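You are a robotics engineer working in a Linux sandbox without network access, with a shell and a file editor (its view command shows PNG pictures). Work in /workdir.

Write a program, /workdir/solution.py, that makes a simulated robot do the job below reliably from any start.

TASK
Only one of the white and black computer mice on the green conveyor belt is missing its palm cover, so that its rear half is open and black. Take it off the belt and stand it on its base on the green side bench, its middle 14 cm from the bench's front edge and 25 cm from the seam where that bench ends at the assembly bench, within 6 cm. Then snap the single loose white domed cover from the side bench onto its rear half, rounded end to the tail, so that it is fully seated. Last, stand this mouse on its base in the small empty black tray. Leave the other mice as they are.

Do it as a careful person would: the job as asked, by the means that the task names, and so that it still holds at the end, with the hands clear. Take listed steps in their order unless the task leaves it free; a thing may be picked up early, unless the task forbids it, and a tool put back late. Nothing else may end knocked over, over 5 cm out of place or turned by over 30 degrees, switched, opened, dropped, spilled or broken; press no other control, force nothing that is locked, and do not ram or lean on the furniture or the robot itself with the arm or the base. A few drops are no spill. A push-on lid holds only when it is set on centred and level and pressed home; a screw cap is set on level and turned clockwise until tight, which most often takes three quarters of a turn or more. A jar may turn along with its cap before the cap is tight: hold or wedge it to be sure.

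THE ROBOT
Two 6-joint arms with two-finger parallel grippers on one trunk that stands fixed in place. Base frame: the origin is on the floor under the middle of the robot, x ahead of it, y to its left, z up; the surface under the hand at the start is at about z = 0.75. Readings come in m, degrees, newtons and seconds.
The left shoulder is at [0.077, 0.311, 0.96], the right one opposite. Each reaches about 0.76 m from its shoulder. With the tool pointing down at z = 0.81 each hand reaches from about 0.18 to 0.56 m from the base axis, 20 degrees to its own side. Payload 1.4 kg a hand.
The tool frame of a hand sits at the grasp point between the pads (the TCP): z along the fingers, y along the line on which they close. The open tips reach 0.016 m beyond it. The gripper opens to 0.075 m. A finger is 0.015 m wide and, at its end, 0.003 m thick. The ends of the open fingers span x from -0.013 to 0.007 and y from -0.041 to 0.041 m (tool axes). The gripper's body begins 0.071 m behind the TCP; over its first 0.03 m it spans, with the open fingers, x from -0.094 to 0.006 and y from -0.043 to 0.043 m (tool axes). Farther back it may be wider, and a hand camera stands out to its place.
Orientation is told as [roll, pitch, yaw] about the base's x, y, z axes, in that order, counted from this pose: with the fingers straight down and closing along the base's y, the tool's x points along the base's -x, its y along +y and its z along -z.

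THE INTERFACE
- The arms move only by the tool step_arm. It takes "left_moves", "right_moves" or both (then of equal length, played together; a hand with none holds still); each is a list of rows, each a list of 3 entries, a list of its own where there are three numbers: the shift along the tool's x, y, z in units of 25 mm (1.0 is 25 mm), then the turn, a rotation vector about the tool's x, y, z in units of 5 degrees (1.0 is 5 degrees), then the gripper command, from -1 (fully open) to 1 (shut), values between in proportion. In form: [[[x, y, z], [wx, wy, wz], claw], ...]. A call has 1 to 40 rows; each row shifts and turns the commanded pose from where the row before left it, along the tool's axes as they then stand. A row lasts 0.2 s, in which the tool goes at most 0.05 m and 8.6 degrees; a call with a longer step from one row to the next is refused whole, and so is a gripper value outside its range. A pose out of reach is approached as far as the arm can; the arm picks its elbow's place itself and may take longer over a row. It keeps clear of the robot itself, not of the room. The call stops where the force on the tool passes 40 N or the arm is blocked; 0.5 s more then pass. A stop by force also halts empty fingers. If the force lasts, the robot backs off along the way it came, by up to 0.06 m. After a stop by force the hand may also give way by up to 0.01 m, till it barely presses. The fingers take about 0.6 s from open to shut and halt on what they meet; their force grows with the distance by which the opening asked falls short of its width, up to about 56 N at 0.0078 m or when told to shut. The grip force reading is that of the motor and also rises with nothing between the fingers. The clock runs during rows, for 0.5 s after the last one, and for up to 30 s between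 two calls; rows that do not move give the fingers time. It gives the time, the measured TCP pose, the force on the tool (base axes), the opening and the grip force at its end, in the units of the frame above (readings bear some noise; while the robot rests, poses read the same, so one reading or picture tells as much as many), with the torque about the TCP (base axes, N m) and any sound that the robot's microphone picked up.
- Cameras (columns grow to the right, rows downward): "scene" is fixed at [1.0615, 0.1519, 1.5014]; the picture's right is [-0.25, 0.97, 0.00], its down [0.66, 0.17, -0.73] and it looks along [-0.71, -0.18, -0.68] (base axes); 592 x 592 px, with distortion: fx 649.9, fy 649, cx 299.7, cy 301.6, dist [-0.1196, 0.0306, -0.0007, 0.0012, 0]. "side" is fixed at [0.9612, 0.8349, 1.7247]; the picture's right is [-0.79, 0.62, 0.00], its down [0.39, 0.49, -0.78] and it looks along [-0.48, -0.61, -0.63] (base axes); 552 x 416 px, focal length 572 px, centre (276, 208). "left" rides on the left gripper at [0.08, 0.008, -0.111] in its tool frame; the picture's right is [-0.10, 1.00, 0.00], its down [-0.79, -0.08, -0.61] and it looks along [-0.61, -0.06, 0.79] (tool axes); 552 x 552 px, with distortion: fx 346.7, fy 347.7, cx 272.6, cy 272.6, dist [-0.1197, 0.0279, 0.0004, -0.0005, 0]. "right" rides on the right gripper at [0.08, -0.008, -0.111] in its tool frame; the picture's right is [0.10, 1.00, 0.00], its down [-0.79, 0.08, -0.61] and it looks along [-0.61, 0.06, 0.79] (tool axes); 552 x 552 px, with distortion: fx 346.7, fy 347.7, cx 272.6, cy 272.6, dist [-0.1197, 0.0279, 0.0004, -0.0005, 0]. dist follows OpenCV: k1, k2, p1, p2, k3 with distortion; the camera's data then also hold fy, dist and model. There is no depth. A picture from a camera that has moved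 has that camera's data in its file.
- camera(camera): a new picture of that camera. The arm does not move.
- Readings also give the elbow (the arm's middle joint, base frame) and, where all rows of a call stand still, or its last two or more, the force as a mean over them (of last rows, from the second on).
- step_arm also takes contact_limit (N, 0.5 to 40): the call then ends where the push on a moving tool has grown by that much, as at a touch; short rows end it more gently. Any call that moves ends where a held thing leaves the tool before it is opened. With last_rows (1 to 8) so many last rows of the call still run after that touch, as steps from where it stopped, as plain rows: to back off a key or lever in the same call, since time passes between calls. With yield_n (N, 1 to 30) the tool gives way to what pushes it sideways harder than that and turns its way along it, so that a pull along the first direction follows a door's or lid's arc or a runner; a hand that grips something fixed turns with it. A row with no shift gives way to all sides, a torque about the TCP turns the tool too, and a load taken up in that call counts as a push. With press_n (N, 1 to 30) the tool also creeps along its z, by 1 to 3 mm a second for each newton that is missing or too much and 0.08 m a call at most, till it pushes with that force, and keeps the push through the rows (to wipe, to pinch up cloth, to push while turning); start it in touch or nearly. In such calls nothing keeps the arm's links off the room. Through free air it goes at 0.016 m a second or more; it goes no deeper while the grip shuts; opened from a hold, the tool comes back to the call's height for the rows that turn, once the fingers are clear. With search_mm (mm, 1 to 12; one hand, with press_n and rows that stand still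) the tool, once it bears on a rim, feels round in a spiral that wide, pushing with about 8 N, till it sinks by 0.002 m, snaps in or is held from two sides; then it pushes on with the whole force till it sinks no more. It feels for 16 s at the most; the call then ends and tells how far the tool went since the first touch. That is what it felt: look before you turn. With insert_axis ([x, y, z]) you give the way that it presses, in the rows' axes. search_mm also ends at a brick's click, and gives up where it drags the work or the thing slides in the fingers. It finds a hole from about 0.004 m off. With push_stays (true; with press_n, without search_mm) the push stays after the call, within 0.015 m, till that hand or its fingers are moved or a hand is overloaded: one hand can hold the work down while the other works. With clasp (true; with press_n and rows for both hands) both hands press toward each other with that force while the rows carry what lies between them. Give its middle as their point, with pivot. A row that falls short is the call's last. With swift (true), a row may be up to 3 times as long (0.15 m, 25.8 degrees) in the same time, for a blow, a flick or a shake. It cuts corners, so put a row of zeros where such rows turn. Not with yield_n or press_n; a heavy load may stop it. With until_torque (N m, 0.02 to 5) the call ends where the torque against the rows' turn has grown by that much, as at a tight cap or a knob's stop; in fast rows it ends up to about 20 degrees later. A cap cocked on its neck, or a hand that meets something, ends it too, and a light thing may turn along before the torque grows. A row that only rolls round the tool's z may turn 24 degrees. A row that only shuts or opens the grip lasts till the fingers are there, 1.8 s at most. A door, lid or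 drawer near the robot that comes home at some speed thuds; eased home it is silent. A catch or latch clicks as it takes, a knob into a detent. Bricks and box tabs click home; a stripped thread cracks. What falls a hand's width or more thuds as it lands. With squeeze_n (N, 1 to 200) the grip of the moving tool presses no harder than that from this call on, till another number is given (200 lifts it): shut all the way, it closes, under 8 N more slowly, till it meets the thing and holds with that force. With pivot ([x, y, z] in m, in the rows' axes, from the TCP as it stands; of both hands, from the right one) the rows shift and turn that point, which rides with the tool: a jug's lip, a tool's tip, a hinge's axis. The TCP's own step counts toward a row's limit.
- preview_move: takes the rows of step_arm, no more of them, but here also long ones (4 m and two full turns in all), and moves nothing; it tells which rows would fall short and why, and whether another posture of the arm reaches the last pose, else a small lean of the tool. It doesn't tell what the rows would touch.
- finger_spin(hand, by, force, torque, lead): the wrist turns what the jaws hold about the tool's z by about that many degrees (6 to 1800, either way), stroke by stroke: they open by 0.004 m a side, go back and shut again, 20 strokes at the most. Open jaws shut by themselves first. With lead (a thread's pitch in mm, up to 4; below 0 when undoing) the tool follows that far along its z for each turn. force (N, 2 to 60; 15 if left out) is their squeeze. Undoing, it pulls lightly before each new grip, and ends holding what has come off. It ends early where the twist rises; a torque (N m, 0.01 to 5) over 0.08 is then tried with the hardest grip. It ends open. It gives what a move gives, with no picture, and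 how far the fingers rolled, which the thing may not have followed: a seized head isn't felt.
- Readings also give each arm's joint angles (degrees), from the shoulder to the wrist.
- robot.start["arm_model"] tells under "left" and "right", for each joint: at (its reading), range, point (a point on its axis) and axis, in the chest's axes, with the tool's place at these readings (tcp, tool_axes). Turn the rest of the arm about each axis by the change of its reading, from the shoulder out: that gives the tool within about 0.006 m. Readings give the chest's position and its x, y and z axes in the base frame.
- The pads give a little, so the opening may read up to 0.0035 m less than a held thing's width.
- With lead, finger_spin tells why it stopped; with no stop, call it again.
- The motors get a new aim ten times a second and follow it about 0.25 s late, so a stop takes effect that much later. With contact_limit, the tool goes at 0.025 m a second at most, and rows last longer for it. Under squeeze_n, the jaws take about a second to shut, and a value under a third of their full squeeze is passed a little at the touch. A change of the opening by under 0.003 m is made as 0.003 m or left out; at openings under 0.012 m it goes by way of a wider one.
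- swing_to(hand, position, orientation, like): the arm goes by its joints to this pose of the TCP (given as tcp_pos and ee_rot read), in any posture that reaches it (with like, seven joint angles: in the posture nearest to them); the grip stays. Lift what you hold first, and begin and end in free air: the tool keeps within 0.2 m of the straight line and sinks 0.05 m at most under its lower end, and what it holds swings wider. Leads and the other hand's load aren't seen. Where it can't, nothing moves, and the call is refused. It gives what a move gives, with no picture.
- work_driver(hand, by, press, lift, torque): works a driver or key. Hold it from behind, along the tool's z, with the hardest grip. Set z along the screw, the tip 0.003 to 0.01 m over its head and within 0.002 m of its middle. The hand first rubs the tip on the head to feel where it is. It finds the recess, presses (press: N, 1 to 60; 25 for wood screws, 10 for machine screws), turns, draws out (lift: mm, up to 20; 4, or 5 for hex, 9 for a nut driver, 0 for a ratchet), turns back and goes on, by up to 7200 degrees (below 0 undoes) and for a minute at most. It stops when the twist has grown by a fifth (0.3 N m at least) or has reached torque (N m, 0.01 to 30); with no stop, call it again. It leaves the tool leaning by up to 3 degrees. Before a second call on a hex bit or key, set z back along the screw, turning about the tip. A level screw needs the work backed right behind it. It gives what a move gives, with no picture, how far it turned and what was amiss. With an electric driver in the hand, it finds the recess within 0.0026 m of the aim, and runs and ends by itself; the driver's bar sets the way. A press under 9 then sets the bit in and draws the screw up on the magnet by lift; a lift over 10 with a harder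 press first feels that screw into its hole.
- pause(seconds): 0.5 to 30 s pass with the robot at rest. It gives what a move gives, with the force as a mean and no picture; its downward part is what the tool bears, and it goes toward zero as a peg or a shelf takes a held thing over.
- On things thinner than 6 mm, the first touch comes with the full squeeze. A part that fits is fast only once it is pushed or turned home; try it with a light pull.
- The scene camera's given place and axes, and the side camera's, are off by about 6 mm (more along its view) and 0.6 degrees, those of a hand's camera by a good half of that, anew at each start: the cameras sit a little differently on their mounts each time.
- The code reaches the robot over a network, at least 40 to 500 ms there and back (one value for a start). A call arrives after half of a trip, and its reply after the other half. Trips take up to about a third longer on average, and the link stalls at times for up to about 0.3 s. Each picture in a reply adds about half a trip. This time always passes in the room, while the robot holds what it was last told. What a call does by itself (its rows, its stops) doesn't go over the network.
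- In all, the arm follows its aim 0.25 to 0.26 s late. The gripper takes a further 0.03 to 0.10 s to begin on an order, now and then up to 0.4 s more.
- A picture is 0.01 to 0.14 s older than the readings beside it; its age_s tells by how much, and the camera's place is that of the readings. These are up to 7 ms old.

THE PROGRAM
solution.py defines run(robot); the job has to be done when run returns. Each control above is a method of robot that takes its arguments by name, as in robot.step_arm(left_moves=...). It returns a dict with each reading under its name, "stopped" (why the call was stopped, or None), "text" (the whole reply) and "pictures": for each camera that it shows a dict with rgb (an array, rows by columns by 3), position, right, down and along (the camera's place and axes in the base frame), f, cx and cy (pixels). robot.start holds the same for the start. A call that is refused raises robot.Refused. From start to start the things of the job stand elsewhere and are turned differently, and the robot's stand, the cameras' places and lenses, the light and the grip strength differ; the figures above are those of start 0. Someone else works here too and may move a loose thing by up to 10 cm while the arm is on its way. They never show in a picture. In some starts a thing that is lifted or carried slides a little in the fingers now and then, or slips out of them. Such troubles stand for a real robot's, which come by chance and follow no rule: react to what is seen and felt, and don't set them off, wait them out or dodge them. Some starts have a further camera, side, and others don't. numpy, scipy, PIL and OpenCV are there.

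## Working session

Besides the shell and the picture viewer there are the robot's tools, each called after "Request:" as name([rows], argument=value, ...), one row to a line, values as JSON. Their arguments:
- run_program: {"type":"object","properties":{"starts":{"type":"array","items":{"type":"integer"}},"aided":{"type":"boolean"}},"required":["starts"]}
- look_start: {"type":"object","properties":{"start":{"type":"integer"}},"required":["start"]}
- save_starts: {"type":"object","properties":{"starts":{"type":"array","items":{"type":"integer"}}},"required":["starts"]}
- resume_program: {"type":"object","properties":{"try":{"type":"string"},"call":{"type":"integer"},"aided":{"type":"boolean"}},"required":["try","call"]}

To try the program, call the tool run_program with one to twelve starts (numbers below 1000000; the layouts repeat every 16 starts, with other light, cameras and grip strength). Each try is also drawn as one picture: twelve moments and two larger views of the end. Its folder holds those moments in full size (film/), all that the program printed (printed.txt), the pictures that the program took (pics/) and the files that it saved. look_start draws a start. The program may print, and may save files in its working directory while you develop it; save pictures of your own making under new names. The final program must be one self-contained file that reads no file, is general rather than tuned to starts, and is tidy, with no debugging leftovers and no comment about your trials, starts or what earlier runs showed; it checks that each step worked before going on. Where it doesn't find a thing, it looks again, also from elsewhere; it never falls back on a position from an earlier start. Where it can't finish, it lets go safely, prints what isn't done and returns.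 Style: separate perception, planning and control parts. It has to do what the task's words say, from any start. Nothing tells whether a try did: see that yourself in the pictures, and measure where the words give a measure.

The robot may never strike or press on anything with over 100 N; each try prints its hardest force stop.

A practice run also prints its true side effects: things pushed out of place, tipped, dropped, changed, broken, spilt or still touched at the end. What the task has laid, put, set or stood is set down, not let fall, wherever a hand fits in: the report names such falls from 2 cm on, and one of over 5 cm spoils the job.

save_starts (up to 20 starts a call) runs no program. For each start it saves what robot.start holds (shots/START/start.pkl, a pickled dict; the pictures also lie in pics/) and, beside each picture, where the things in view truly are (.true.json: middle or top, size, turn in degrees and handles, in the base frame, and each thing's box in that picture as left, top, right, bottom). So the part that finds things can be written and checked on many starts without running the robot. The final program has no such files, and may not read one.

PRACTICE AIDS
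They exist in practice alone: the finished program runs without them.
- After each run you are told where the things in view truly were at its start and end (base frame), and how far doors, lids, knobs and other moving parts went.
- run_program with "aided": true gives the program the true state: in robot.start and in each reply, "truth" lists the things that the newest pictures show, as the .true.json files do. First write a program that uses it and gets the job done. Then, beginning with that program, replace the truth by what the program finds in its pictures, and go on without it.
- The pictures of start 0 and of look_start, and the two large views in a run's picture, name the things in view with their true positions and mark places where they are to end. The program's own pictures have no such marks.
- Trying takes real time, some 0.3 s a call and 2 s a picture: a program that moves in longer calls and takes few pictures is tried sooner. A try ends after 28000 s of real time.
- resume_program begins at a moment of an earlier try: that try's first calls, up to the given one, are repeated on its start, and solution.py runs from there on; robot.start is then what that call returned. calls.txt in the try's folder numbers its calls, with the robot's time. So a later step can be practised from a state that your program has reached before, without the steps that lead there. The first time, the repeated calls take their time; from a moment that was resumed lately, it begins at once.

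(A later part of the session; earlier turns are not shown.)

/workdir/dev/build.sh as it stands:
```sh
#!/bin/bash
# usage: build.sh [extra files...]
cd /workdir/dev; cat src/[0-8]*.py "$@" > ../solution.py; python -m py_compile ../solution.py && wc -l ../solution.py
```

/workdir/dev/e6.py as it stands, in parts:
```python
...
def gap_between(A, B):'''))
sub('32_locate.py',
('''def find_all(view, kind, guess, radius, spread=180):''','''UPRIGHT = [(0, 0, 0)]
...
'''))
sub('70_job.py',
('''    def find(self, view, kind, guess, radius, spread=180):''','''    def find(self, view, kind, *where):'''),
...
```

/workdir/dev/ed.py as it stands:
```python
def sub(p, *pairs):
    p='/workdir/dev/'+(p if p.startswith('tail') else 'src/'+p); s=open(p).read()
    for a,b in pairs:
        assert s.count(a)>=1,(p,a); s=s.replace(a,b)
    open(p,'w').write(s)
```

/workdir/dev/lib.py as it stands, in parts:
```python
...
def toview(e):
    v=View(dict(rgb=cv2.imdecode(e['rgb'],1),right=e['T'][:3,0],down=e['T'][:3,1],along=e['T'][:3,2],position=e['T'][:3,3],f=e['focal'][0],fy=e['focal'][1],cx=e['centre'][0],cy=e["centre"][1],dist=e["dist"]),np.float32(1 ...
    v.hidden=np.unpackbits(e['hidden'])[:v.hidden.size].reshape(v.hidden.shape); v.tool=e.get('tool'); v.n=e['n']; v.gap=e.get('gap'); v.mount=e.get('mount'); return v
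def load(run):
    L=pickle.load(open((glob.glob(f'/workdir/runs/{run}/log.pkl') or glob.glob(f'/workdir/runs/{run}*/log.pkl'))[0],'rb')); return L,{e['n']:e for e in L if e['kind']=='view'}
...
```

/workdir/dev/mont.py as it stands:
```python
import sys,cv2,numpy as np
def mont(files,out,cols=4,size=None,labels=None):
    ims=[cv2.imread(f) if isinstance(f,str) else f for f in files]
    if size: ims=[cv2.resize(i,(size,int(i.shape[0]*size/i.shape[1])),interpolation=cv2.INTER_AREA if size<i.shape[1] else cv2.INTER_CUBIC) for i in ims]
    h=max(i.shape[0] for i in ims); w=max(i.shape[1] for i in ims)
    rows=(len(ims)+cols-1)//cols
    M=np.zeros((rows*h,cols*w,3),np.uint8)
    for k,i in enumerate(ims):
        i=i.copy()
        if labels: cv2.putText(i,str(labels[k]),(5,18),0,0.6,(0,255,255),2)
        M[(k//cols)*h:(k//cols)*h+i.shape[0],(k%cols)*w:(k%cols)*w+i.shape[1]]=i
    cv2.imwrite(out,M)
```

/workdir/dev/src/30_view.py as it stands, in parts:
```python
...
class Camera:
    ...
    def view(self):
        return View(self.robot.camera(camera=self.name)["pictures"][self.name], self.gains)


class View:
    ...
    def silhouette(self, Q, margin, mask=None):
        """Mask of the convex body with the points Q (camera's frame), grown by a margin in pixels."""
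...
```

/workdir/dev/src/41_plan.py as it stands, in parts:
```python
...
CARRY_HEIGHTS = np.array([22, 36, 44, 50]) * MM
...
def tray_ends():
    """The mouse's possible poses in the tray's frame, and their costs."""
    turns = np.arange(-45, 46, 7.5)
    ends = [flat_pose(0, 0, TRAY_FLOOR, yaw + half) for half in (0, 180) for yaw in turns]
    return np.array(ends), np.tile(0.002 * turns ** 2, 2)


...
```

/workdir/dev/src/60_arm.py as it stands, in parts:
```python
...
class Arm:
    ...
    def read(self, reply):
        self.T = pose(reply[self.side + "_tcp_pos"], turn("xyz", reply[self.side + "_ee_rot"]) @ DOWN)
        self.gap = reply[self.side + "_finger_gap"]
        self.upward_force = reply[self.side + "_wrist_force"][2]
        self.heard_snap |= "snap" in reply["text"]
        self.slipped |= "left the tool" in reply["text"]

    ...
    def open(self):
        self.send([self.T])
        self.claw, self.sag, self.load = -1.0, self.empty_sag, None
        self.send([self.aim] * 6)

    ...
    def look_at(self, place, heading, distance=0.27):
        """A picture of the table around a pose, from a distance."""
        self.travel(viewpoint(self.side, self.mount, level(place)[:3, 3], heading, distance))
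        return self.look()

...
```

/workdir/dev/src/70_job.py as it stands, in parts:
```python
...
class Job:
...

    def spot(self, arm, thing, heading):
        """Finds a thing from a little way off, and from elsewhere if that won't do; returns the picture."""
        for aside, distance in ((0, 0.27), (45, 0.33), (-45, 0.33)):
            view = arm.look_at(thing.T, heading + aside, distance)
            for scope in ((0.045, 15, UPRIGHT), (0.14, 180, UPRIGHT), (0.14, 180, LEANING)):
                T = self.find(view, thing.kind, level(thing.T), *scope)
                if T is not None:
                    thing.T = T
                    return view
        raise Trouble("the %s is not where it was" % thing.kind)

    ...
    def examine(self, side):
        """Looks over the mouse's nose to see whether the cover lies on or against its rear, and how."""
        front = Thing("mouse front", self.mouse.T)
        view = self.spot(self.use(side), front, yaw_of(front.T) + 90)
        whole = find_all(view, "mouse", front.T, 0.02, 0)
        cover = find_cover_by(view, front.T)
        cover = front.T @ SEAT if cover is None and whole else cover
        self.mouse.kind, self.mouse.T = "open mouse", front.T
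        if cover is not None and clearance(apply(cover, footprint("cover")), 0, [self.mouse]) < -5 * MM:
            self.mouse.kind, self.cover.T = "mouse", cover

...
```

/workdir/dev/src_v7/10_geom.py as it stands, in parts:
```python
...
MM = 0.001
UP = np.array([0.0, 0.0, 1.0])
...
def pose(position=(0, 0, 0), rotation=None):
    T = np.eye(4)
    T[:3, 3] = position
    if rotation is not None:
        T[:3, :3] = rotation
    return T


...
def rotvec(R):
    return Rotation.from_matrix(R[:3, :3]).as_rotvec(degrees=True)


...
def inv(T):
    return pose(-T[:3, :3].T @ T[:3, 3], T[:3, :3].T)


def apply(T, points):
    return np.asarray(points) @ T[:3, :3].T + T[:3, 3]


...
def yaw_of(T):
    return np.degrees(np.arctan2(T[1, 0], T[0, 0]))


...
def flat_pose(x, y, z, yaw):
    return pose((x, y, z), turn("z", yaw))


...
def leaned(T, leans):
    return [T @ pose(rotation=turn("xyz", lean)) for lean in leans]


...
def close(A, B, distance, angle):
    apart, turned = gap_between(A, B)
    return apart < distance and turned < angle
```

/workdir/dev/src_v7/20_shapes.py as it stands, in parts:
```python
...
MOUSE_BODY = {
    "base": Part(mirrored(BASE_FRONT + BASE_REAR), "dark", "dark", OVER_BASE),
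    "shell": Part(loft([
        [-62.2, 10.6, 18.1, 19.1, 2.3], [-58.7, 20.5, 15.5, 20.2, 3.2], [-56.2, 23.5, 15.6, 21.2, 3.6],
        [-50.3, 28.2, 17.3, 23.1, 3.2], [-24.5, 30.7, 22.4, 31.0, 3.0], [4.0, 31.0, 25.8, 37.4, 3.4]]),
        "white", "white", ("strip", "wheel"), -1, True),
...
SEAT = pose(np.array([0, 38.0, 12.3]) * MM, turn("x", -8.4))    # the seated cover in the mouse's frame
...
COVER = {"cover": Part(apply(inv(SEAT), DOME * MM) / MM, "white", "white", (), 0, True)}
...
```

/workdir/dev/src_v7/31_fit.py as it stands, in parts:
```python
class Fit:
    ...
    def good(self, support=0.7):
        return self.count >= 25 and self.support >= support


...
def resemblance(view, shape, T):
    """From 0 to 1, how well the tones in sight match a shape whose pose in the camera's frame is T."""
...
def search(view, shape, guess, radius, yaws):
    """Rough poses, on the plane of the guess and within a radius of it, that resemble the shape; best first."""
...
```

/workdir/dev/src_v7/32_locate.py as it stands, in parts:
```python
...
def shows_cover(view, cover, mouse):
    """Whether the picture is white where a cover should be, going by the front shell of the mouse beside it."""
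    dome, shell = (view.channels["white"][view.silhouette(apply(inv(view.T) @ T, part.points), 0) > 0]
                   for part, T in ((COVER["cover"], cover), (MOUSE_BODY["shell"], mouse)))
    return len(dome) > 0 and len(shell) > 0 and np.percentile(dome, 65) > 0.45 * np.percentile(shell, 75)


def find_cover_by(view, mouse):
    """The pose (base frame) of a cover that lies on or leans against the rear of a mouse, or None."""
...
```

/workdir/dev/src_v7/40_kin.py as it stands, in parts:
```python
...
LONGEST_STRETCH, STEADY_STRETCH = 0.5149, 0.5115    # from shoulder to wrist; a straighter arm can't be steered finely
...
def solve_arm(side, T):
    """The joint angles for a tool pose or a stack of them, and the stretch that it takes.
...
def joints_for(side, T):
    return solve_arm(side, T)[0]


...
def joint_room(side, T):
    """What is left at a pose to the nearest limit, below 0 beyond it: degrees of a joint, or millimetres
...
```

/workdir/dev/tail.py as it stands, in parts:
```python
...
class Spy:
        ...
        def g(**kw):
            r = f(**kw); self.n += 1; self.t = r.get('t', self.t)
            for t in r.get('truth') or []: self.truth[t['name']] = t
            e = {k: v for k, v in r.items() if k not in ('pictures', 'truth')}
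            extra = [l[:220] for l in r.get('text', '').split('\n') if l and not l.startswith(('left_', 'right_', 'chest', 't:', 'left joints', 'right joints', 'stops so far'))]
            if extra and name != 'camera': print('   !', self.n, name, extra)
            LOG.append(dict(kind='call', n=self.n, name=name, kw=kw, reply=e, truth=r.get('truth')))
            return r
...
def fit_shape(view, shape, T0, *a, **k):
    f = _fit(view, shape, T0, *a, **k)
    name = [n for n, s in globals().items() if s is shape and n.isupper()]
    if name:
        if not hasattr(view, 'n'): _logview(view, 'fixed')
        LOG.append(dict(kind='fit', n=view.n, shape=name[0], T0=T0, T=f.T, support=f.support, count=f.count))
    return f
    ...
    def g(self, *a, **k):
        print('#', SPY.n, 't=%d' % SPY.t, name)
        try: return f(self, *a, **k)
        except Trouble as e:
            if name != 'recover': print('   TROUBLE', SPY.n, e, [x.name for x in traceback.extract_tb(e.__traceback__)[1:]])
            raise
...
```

View /workdir/dev/m1.png

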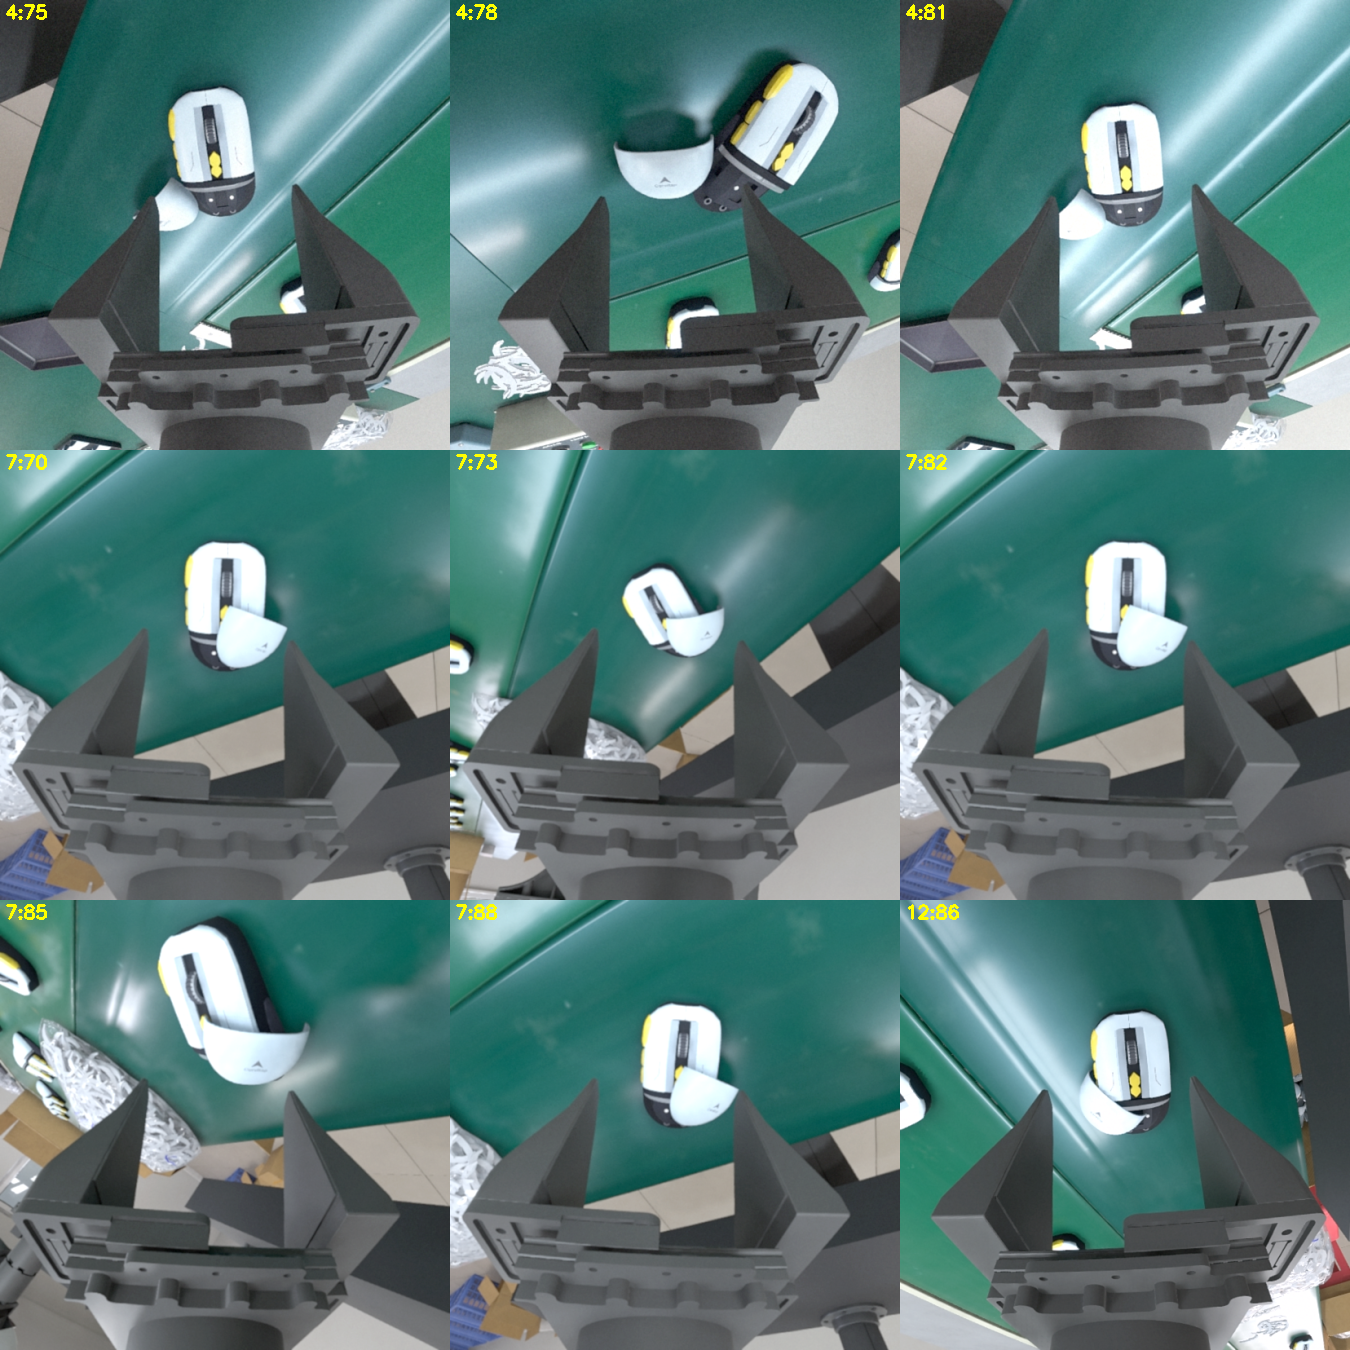

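```bash
cd /workdir/dev; export OMP_NUM_THREADS=1 OPENBLAS_NUM_THREADS=1; cat > t61.py <<'EOF'
from lib import *
import re
for f in sorted(glob.glob('/workdir/runs/0[345]*/out.txt')):
    run=f.split('/')[-2]
    s=int(run.split('start')[1])
    if s%16 not in (10,11) or int(run[:3])<37: continue
    try: L,V=load(run)
    except Exception as e: continue
    tr=[e for e in L if e['kind']=='track']
    seen=-9
    for a,b in zip(tr,tr[1:]):
        if a['what']=='mouse' and b['what']=='tray' and a['n']==b['n'] and a['T'] is not None and b['T'] is not None and V[a['n']]['gap']<0.07 and a['n']-seen>8:
            seen=a['n']; v=V[a['n']]; side=v['side']; held=inv(v['tool'])@a['T']; ends,costs=tray_ends(); tools=b['T']@ends@inv(held)
            room=np.minimum(joint_room(side,tools),joint_room(side,pose(CARRY_HEIGHTS[1]*UP)@tools)); k=room.argmax()
            print(run,a['n'],side,'best room %.1f'%room.max(),'turn',np.tile(np.arange(-45,46,7.5),2)[k],'q',joints_for(side,tools[k]).round(),'stretch room %.1f'%((LONGEST_STRETCH-solve_arm(side,tools[k])[1])/MM))
EOF
python t61.py; sed -n '/stand_in_tray/,/TROUBLE/p' ../runs/050_start122/out.txt | grep -E "plan|tray" | head
```

```text
037_start200010 130 left best room 4.2 turn 22.5 q [-51.  73.  37.  41.  -2.  -3.] stretch room 9.1
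037_start210010 183 left best room 23.2 turn 30.0 q [-52.  64.  53.  40.   2.   4.] stretch room 28.8
039_start200010 135 left best room 2.3 turn 22.5 q [-51.  74.  35.  43.  -2.  -4.] stretch room 7.2
039_start220011 140 left best room 20.5 turn -15.0 q [-61.  65.  51.  38.  -6.  -3.] stretch room 26.1
040_start200010 142 left best room 2.5 turn 30.0 q [-52.  74.  35.  42.   2.   3.] stretch room 7.3
040_start200011 133 left best room 37.0 turn -7.5 q [-62.  60.  62.  26.  -4.   2.] stretch room 43.6
040_start220011 128 left best room 21.0 turn -15.0 q [-61.  65.  52.  38.  -7.  -3.] stretch room 26.5
041_start230010 130 left best room 2.6 turn 30.0 q [-52.  74.  35.  43.   1.   3.] stretch room 7.6
041_start230011 145 left best room 18.1 turn -15.0 q [-62.  66.  50.  40.  -6.  -3.] stretch room 23.7
041_start230026 141 left best room 4.5 turn 30.0 q [-52.  73.  37.  40.   2.   3.] stretch room 9.3
049_start138 156 right best room 48.3 turn -22.5 q [ 12.  33. 112.  26.  26.  68.] stretch room 176.0
049_start218 162 left best room -0.4 turn 30.0 q [-52.  76.  31.  44.   2.   3.] stretch room 4.3
049_start218 250 right best room 36.7 turn 0.0 q [31. 43. 94. 45. -1. 74.] stretch room 119.3
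050_start122 131 left best room -4.2 turn 30.0 q [-51.  77.  29.  46.   1.   4.] stretch room 0.4
050_start122 223 right best room 32.8 turn 7.5 q [ 13.  44.  92.  49.  -2. -80.] stretch room 113.1
050_start218 170 left best room 1.4 turn 30.0 q [-52.  75.  33.  43.   3.   4.] stretch room 6.2
050_start218 181 left best room 2.3 turn 22.5 q [-52.  74.  34.  41.   0.  -2.] stretch room 7.0
# 108 t=159 stand_in_tray
  plan 108 mouse (399 178 750 h21 l1) left y28 h89 t30 -> (417 -150 752 h-62 l1) z36  room 39
  plan 111 mouse (400 179 748 h21 l1) left y28 h89 t30 -> (417 -150 752 h-62 l1) z36  room 38
    ? 114 tray 0.045 ['(422 -154 747 h101 l0)'] 0.1s
      . 117 tray ['0.99/272', '0.89/280'] [ 1.4 -3.4  3.9  0.7 -0.2  0.8]
  plan 117 mouse (400 179 748 h21 l1) left y28 h89 t30 -> (424 -157 755 h-54 l0) z36  room 38
      . 131 tray ['0.97/208', '0.94/213'] [-0.6  1.2  1.5  1.1  1.2 -0.5]
   TROUBLE 131 the tray is out of reach ['stand_in_tray']
# 151 t=223 stand_in_tray
  plan 151 mouse (408 173 749 h21 l0) left y28 h89 t30 -> (425 -155 751 h-62 l0) z36  room 39
```

```bash
cd /workdir/dev; export OMP_NUM_THREADS=1 OPENBLAS_NUM_THREADS=1; sed -n 1,27p lib.py | cut -c1-220; cat > t62.py <<'EOF'
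from lib import *
import re,time
def cands(view, mouse, rich):
    to_camera = inv(view.T)
    view.silhouette(apply(to_camera @ mouse, MOUSE_BODY["shell"].points), 3, view.hidden)
    places = search(view, COVER, mouse @ pose((0, 0.04, 0.006)), 0.09, np.arange(-180, 180, 20))[:3]
    leans = [(pitch, roll, 0) for pitch in (0, -18) for roll in (-14, 0, 14)] + [(-8, 0, 20), (-8, 0, -20)]
    guesses = [guess for T in places for guess in leaned(T, leans)]
    guesses += [mouse @ SEAT @ flat_pose(0, y * MM, -0.3 * y * MM, yaw) for y in (0, 12, 24) for yaw in (-15, 0, 15)]
    if rich:
        for T in places:
            guesses += leaned(T, [(p, r, y) for p in (-15, 12) for r in (-30, 0, 30) for y in range(0, 360, 30)])
    fits = [fit_shape(view, COVER, to_camera @ T, (12, 12, 15, 10, 10, 8)) for T in guesses]
    fits = [(fit.support + resemblance(view, COVER, fit.T), fit, shows_cover(view, view.T @ fit.T, mouse)) for fit in fits if fit.good(0.7)]
    fits.sort(key=lambda f:-f[0]); out=[]
    for s,f,sh in fits:
        if all(not close(f.T,g.T,0.008,15) for _,g,_ in out): out.append((s,f,sh))
    return out[:3]
def six(T): return np.r_[T[:3, 3] / MM, rotvec(T)].round().astype(int)
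for run,ns in (('050_start4',(75,81)),('050_start7',(73,82,91)),('050_start12',(86,))):
    L,V=load(run)
    for n in ns:
        m=[e for e in L if e['kind']=='find' and e['n']==n and e['what']=='mouse front' and e['found']][-1]['found'][0]
        for rich in (0,1):
            t=time.process_time(); v=toview(V[n]); c=cands(v,m,rich)
            print(run,n,rich,'%.1fs'%(time.process_time()-t),[('%.2f'%s,'%.2f/%d'%(f.support,f.count),int(sh),six(inv(m@SEAT)@v.T@f.T).tolist()) for s,f,sh in c])
EOF
python t62.py
```

```text
import glob,pickle,json,sys,time,re,os
for f in sorted(glob.glob('/workdir/dev/src/[0-8]*.py')): exec(compile(open(f).read(),f,'exec'))
from mont import mont
np.set_printoptions(precision=2,suppress=True,linewidth=200)
def draw(view,shape,T,z=3,crop=110,im=None):
    c=view.pixels(apply(T,np.concatenate([p.points[[0,-1]] for p in shape.values()])).mean(0)*0+apply(T,[0,0,.015]))
    o=np.clip(c.astype(int)-crop,0,view.size-2*crop)
    if im is None:
        im=(255*(view.rgb[o[1]:o[1]+2*crop,o[0]:o[0]+2*crop,::-1]/255)**.7).astype(np.uint8); im=cv2.resize(im,None,fx=z,fy=z,interpolation=cv2.INTER_CUBIC)
    for r in find_edges(view,shape,T,3):
        for p,s in zip((view.pixels(apply(T,r['points']))-o+.5)*z-.5,r['strength']): cv2.circle(im,(int(round(p[0])),int(round(p[1]))),1,(0,0,255) if s>0 else (255,0,255),-1)
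    return im
def truth(s):
    out={}
    for f in glob.glob(f'/workdir/shots/{s}/pics/*.true.json'):
        for t in json.load(open(f))['things']: out.setdefault(t['name'],t)
    return out
def tool(r,h='left'): return pose(r[h+'_tcp_pos'],turn('xyz',r[h+'_ee_rot'])@DOWN)
def six(T): return np.r_[T[:3, 3] / MM, rotvec(T)].round(1)
def jac(side,q):
    T=tool_at(side,q); J=[]
    for e in np.eye(6):
        U=tool_at(side,q+.01*e); J.append(np.r_[(U[:3,3]-T[:3,3]),np.radians(rotvec(U@inv(T)))]/np.radians(.01))
    return np.array(J).T
def toview(e):
    v=View(dict(rgb=cv2.imdecode(e['rgb'],1),right=e['T'][:3,0],down=e['T'][:3,1],along=e['T'][:3,2],position=e['T'][:3,3],f=e['focal'][0],fy=e['focal'][1],cx=e['centre'][0],cy=e["centre"][1],dist=e["dist"]),np.float32(1
    v.hidden=np.unpackbits(e['hidden'])[:v.hidden.size].reshape(v.hidden.shape); v.tool=e.get('tool'); v.n=e['n']; v.gap=e.get('gap'); v.mount=e.get('mount'); return v
050_start4 75 0 1.1s [('1.69', '0.98/46', 1, [53, 12, -8, 2, 8, 41]), ('1.49', '0.76/41', 1, [54, 12, -6, -7, 20, 45]), ('1.24', '0.88/78', 0, [-1, 4, -9, -3, -1, 1])]
050_start4 75 1 4.0s [('1.69', '0.98/46', 1, [53, 12, -8, 2, 8, 41]), ('1.53', '0.83/35', 1, [54, 12, -5, -16, 29, 50]), ('1.49', '0.78/41', 1, [63, 12, -7, -4, -38, -71])]
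050_start4 81 0 0.9s [('1.42', '0.79/47', 1, [60, 16, -10, -3, -41, -62]), ('1.32', '0.89/74', 0, [-1, 6, -12, -4, -4, -1]), ('1.26', '0.83/72', 0, [-1, 12, -18, -3, -8, -3])]
050_start4 81 1 3.7s [('1.63', '0.96/51', 1, [53, 12, -9, 2, 9, 40]), ('1.44', '0.78/50', 1, [60, 16, -12, 9, -43, -77]), ('1.42', '0.79/47', 1, [60, 16, -10, -3, -41, -62])]
050_start7 73 0 0.9s [('1.68', '0.85/41', 1, [-20, -17, -5, -22, 17, 95])]
050_start7 73 1 3.8s [('1.82', '1.00/47', 1, [-14, -20, 4, 17, -35, -31]), ('1.77', '0.93/42', 1, [-21, -16, -7, -32, 21, 104]), ('1.73', '0.89/38', 1, [-17, -4, -20, -35, 28, 124])]
050_start7 82 0 0.7s [('1.84', '1.00/54', 1, [-16, -20, 4, 18, -33, -31])]
050_start7 82 1 3.7s [('1.85', '1.00/54', 1, [-16, -20, 4, 18, -33, -31]), ('1.67', '0.84/51', 1, [-24, -25, 3, -23, 21, 104]), ('1.66', '0.85/52', 1, [-15, -12, -5, 23, -30, -44])]
050_start7 91 0 0.7s [('1.66', '0.81/43', 1, [-19, -16, -6, -21, 15, 93])]
050_start7 91 1 3.6s [('1.85', '1.00/47', 1, [-14, -19, 3, 18, -29, -28]), ('1.78', '0.91/43', 1, [-19, -15, -9, -34, 21, 104]), ('1.74', '0.88/42', 1, [1, -5, -16, 21, -48, -147])]
050_start12 86 0 0.7s []
050_start12 86 1 3.4s []
```

```bash
cd /workdir/dev; export OMP_NUM_THREADS=1 OPENBLAS_NUM_THREADS=1; cp -r src src_v8; cat ed.py; python - <<'EOF'
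from ed import sub
sub('32_locate.py',('''    leans = [(pitch, roll, 0) for pitch in (0, -18) for roll in (-14, 0, 14)] + [(-8, 0, 20), (-8, 0, -20)]
''','''    leans = [(pitch, roll, yaw) for pitch in (-15, 8) for roll in (-28, 0, 28) for yaw in range(0, 360, 30)]
'''))
sub('70_job.py',('''    def spot(self, arm, thing, heading):
        """Finds a thing from a little way off, and from elsewhere if that won't do; returns the picture."""
        for aside, distance in ((0, 0.27), (45, 0.33), (-45, 0.33)):
            view = arm.look_at(thing.T, heading + aside, distance)
''','''    def spot(self, arm, thing, heading, focus=pose()):
        """Finds a thing from a little way off, and from elsewhere if that won't do; returns the picture."""
        for aside, distance in ((0, 0.27), (45, 0.33), (-45, 0.33)):
            view = arm.look_at(thing.T @ focus, heading + aside, distance)
'''),('''front, yaw_of(front.T) + 90)''','''front, yaw_of(front.T) + 90, SEAT)'''))
EOF
cat > t63.py <<'EOF'
from lib import *
def six(T): return None if T is None else np.r_[T[:3, 3] / MM, rotvec(T)].round().astype(int).tolist()
for f in sorted(glob.glob('/workdir/runs/0[2345]*/out.txt')):
    run=f.split('/')[-2]; txt=open(f).read(); ms=re.findall(r'cover by (\d+) (.*)',txt)
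    if not ms: continue
    try: L,V=load(run)
    except Exception: continue
    for n,old in ms[:3]:
        n=int(n); F=[e for e in L if e['kind']=='find' and e['n']==n and e['what']=='mouse front' and e['found']]
        if not F or n not in V: continue
        m=F[-1]['found'][0]; v=toview(V[n]); T=find_cover_by(v,m)
        print(run,n,'old',old,'new',None if T is None else six(inv(m@SEAT)@T),flush=True)
EOF
timeout 550 python t63.py
```

```text
def sub(p, *pairs):
    p='/workdir/dev/'+(p if p.startswith('tail') else 'src/'+p); s=open(p).read()
    for a,b in pairs:
        assert s.count(a)>=1,(p,a); s=s.replace(a,b)
    open(p,'w').write(s)
027_start10 78 old [ 0.1 -0.   0.2 -0.8  0.5 -0.1] new [0, 0, 0, -1, 1, 0]
027_start11 84 old [-0.1  1.9 -1.9 -0.4 -1.7 -1.2] new [0, 2, -2, 0, -2, -2]
027_start12 104 old [-0.2  0.9 -0.6 -0.6 -0.4 -0.8] new [0, 1, -1, -1, -1, -1]
027_start13 78 old [-10.4  17.7  -6.8  -1.9  -6.6  14.3] new [-10, 17, -6, -2, -7, 14]
027_start13 84 old [-10.8  17.8  -5.9  -1.1  -6.7  14.5] new [-11, 18, -6, -1, -8, 14]
027_start13 118 old [-2.6 -1.3 -0.4 -2.6 -0.8  1.5] new [-3, -2, 0, -3, -1, 1]
027_start2 72 old [-35.5  26.1 -11.3   6.8  -2.5  47.6] new [-36, 27, -12, 7, -2, 48]
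027_start2 79 old [-35.6  24.3  -9.3   6.1   0.   48.5] new [-36, 26, -10, 7, 0, 49]
027_start4 79 old [  4.4  14.9  -4.9  -2.1  -7.2 -18.2] new [5, 16, -6, -2, -7, -18]
027_start4 85 old [  4.8  15.1  -5.4  -2.3  -7.7 -18.3] new [5, 17, -7, -2, -7, -18]
027_start4 109 old None new [4, 21, -5, 0, -7, -12]
027_start6 76 old [-24.8  26.4  -8.5   2.3  -3.7  37.7] new [-25, 26, -8, 2, -3, 38]
027_start6 83 old [-25.   28.  -10.    2.7  -4.2  37.7] new [-25, 29, -11, 3, -5, 38]
027_start8 78 old [11.6 47.  -3.6  1.6  5.  13.8] new [12, 48, -4, 2, 4, 14]
027_start8 85 old [11.3 46.8 -3.3  1.5  5.2 14. ] new [11, 47, -3, 1, 5, 14]
028_start17 102 old [75.3 25.7 -9.7  7.6 -1.2 27.6] new [76, 26, -10, 8, -2, 27]
028_start4 78 old [  0.5  12.7  -5.6  -2.1  -7.5 -11.3] new [1, 13, -6, -2, -7, -11]
028_start4 84 old [  0.6  13.1  -6.6  -2.8  -7.7 -11.5] new [1, 13, -7, -3, -8, -12]
032_start4 97 old [-0.9  0.5 -6.  -3.9  1.1  0.8] new None
032_start4 139 old [-0.7 -2.6 -3.7 -5.6  4.   1.8] new None
032_start4 204 old None new None
032_start6 57 old None new None
032_start6 75 old None new None
032_start6 93 old None new None
032_start7 60 old None new None
032_start7 75 old None new None
032_start7 90 old None new None
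033_start4 100 old None new None
040_start220012 87 old [-0.1  0.6  0.8  0.9 -1.  -0.1] new [0, 1, 1, 1, -1, 0]
041_start230012 100 old [ 0.7  5.8 -4.2  1.6  4.2  0.8] new [1, 6, -4, 2, 4, 1]
050_start12 86 old None new None
050_start12 113 old None new None
050_start12 140 old None new None
050_start4 75 old [53.3 12.4 -8.5  1.9  8.1 40.8] new [53, 13, -9, 2, 8, 41]
050_start4 81 old None new [53, 12, -8, 2, 9, 40]
050_start4 86 old [52.8 10.7 -7.   1.2  8.8 40.5] new [53, 11, -7, 1, 9, 40]
050_start5 77 old [-8.9 33.2 -6.9  3.8  1.2 11.1] new [-9, 33, -7, 4, 0, 11]
050_start5 83 old [-8.8 33.7 -6.6  4.6  0.2 10.9] new [-9, 34, -7, 5, 0, 11]
050_start6 79 old None new [-40, 30, -6, 6, 1, 47]
050_start7 73 old [-20.2 -16.6  -5.1 -21.9  16.6  95.2] new [-14, -19, 3, 17, -34, -30]
050_start7 82 old [-16.2 -19.8   4.1  17.7 -33.2 -30.8] new [-16, -20, 4, 18, -33, -31]
050_start7 91 old [-19.2 -16.4  -5.8 -23.3  16.   93.9] new [-14, -19, 3, 18, -31, -30]
050_start9 84 old None new [76, -51, -20, 4, 14, 28]
```

```bash
cd /workdir/dev; cat > faults.py <<'EOF'
FAULTS = {4: ('drop', 'cover', 0.6), 7: ('drop', 'cover', 0.75), 12: ('drop', 'cover', 0.7), 0: ('drop', 'cover', 0.5),
          1: ('drop', 'cover', 0.65), 3: ('drop', 'cover', 0.55)}
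EOF
./build.sh tail.py fault.py faults.py
```

```text
1773 ../solution.py
```

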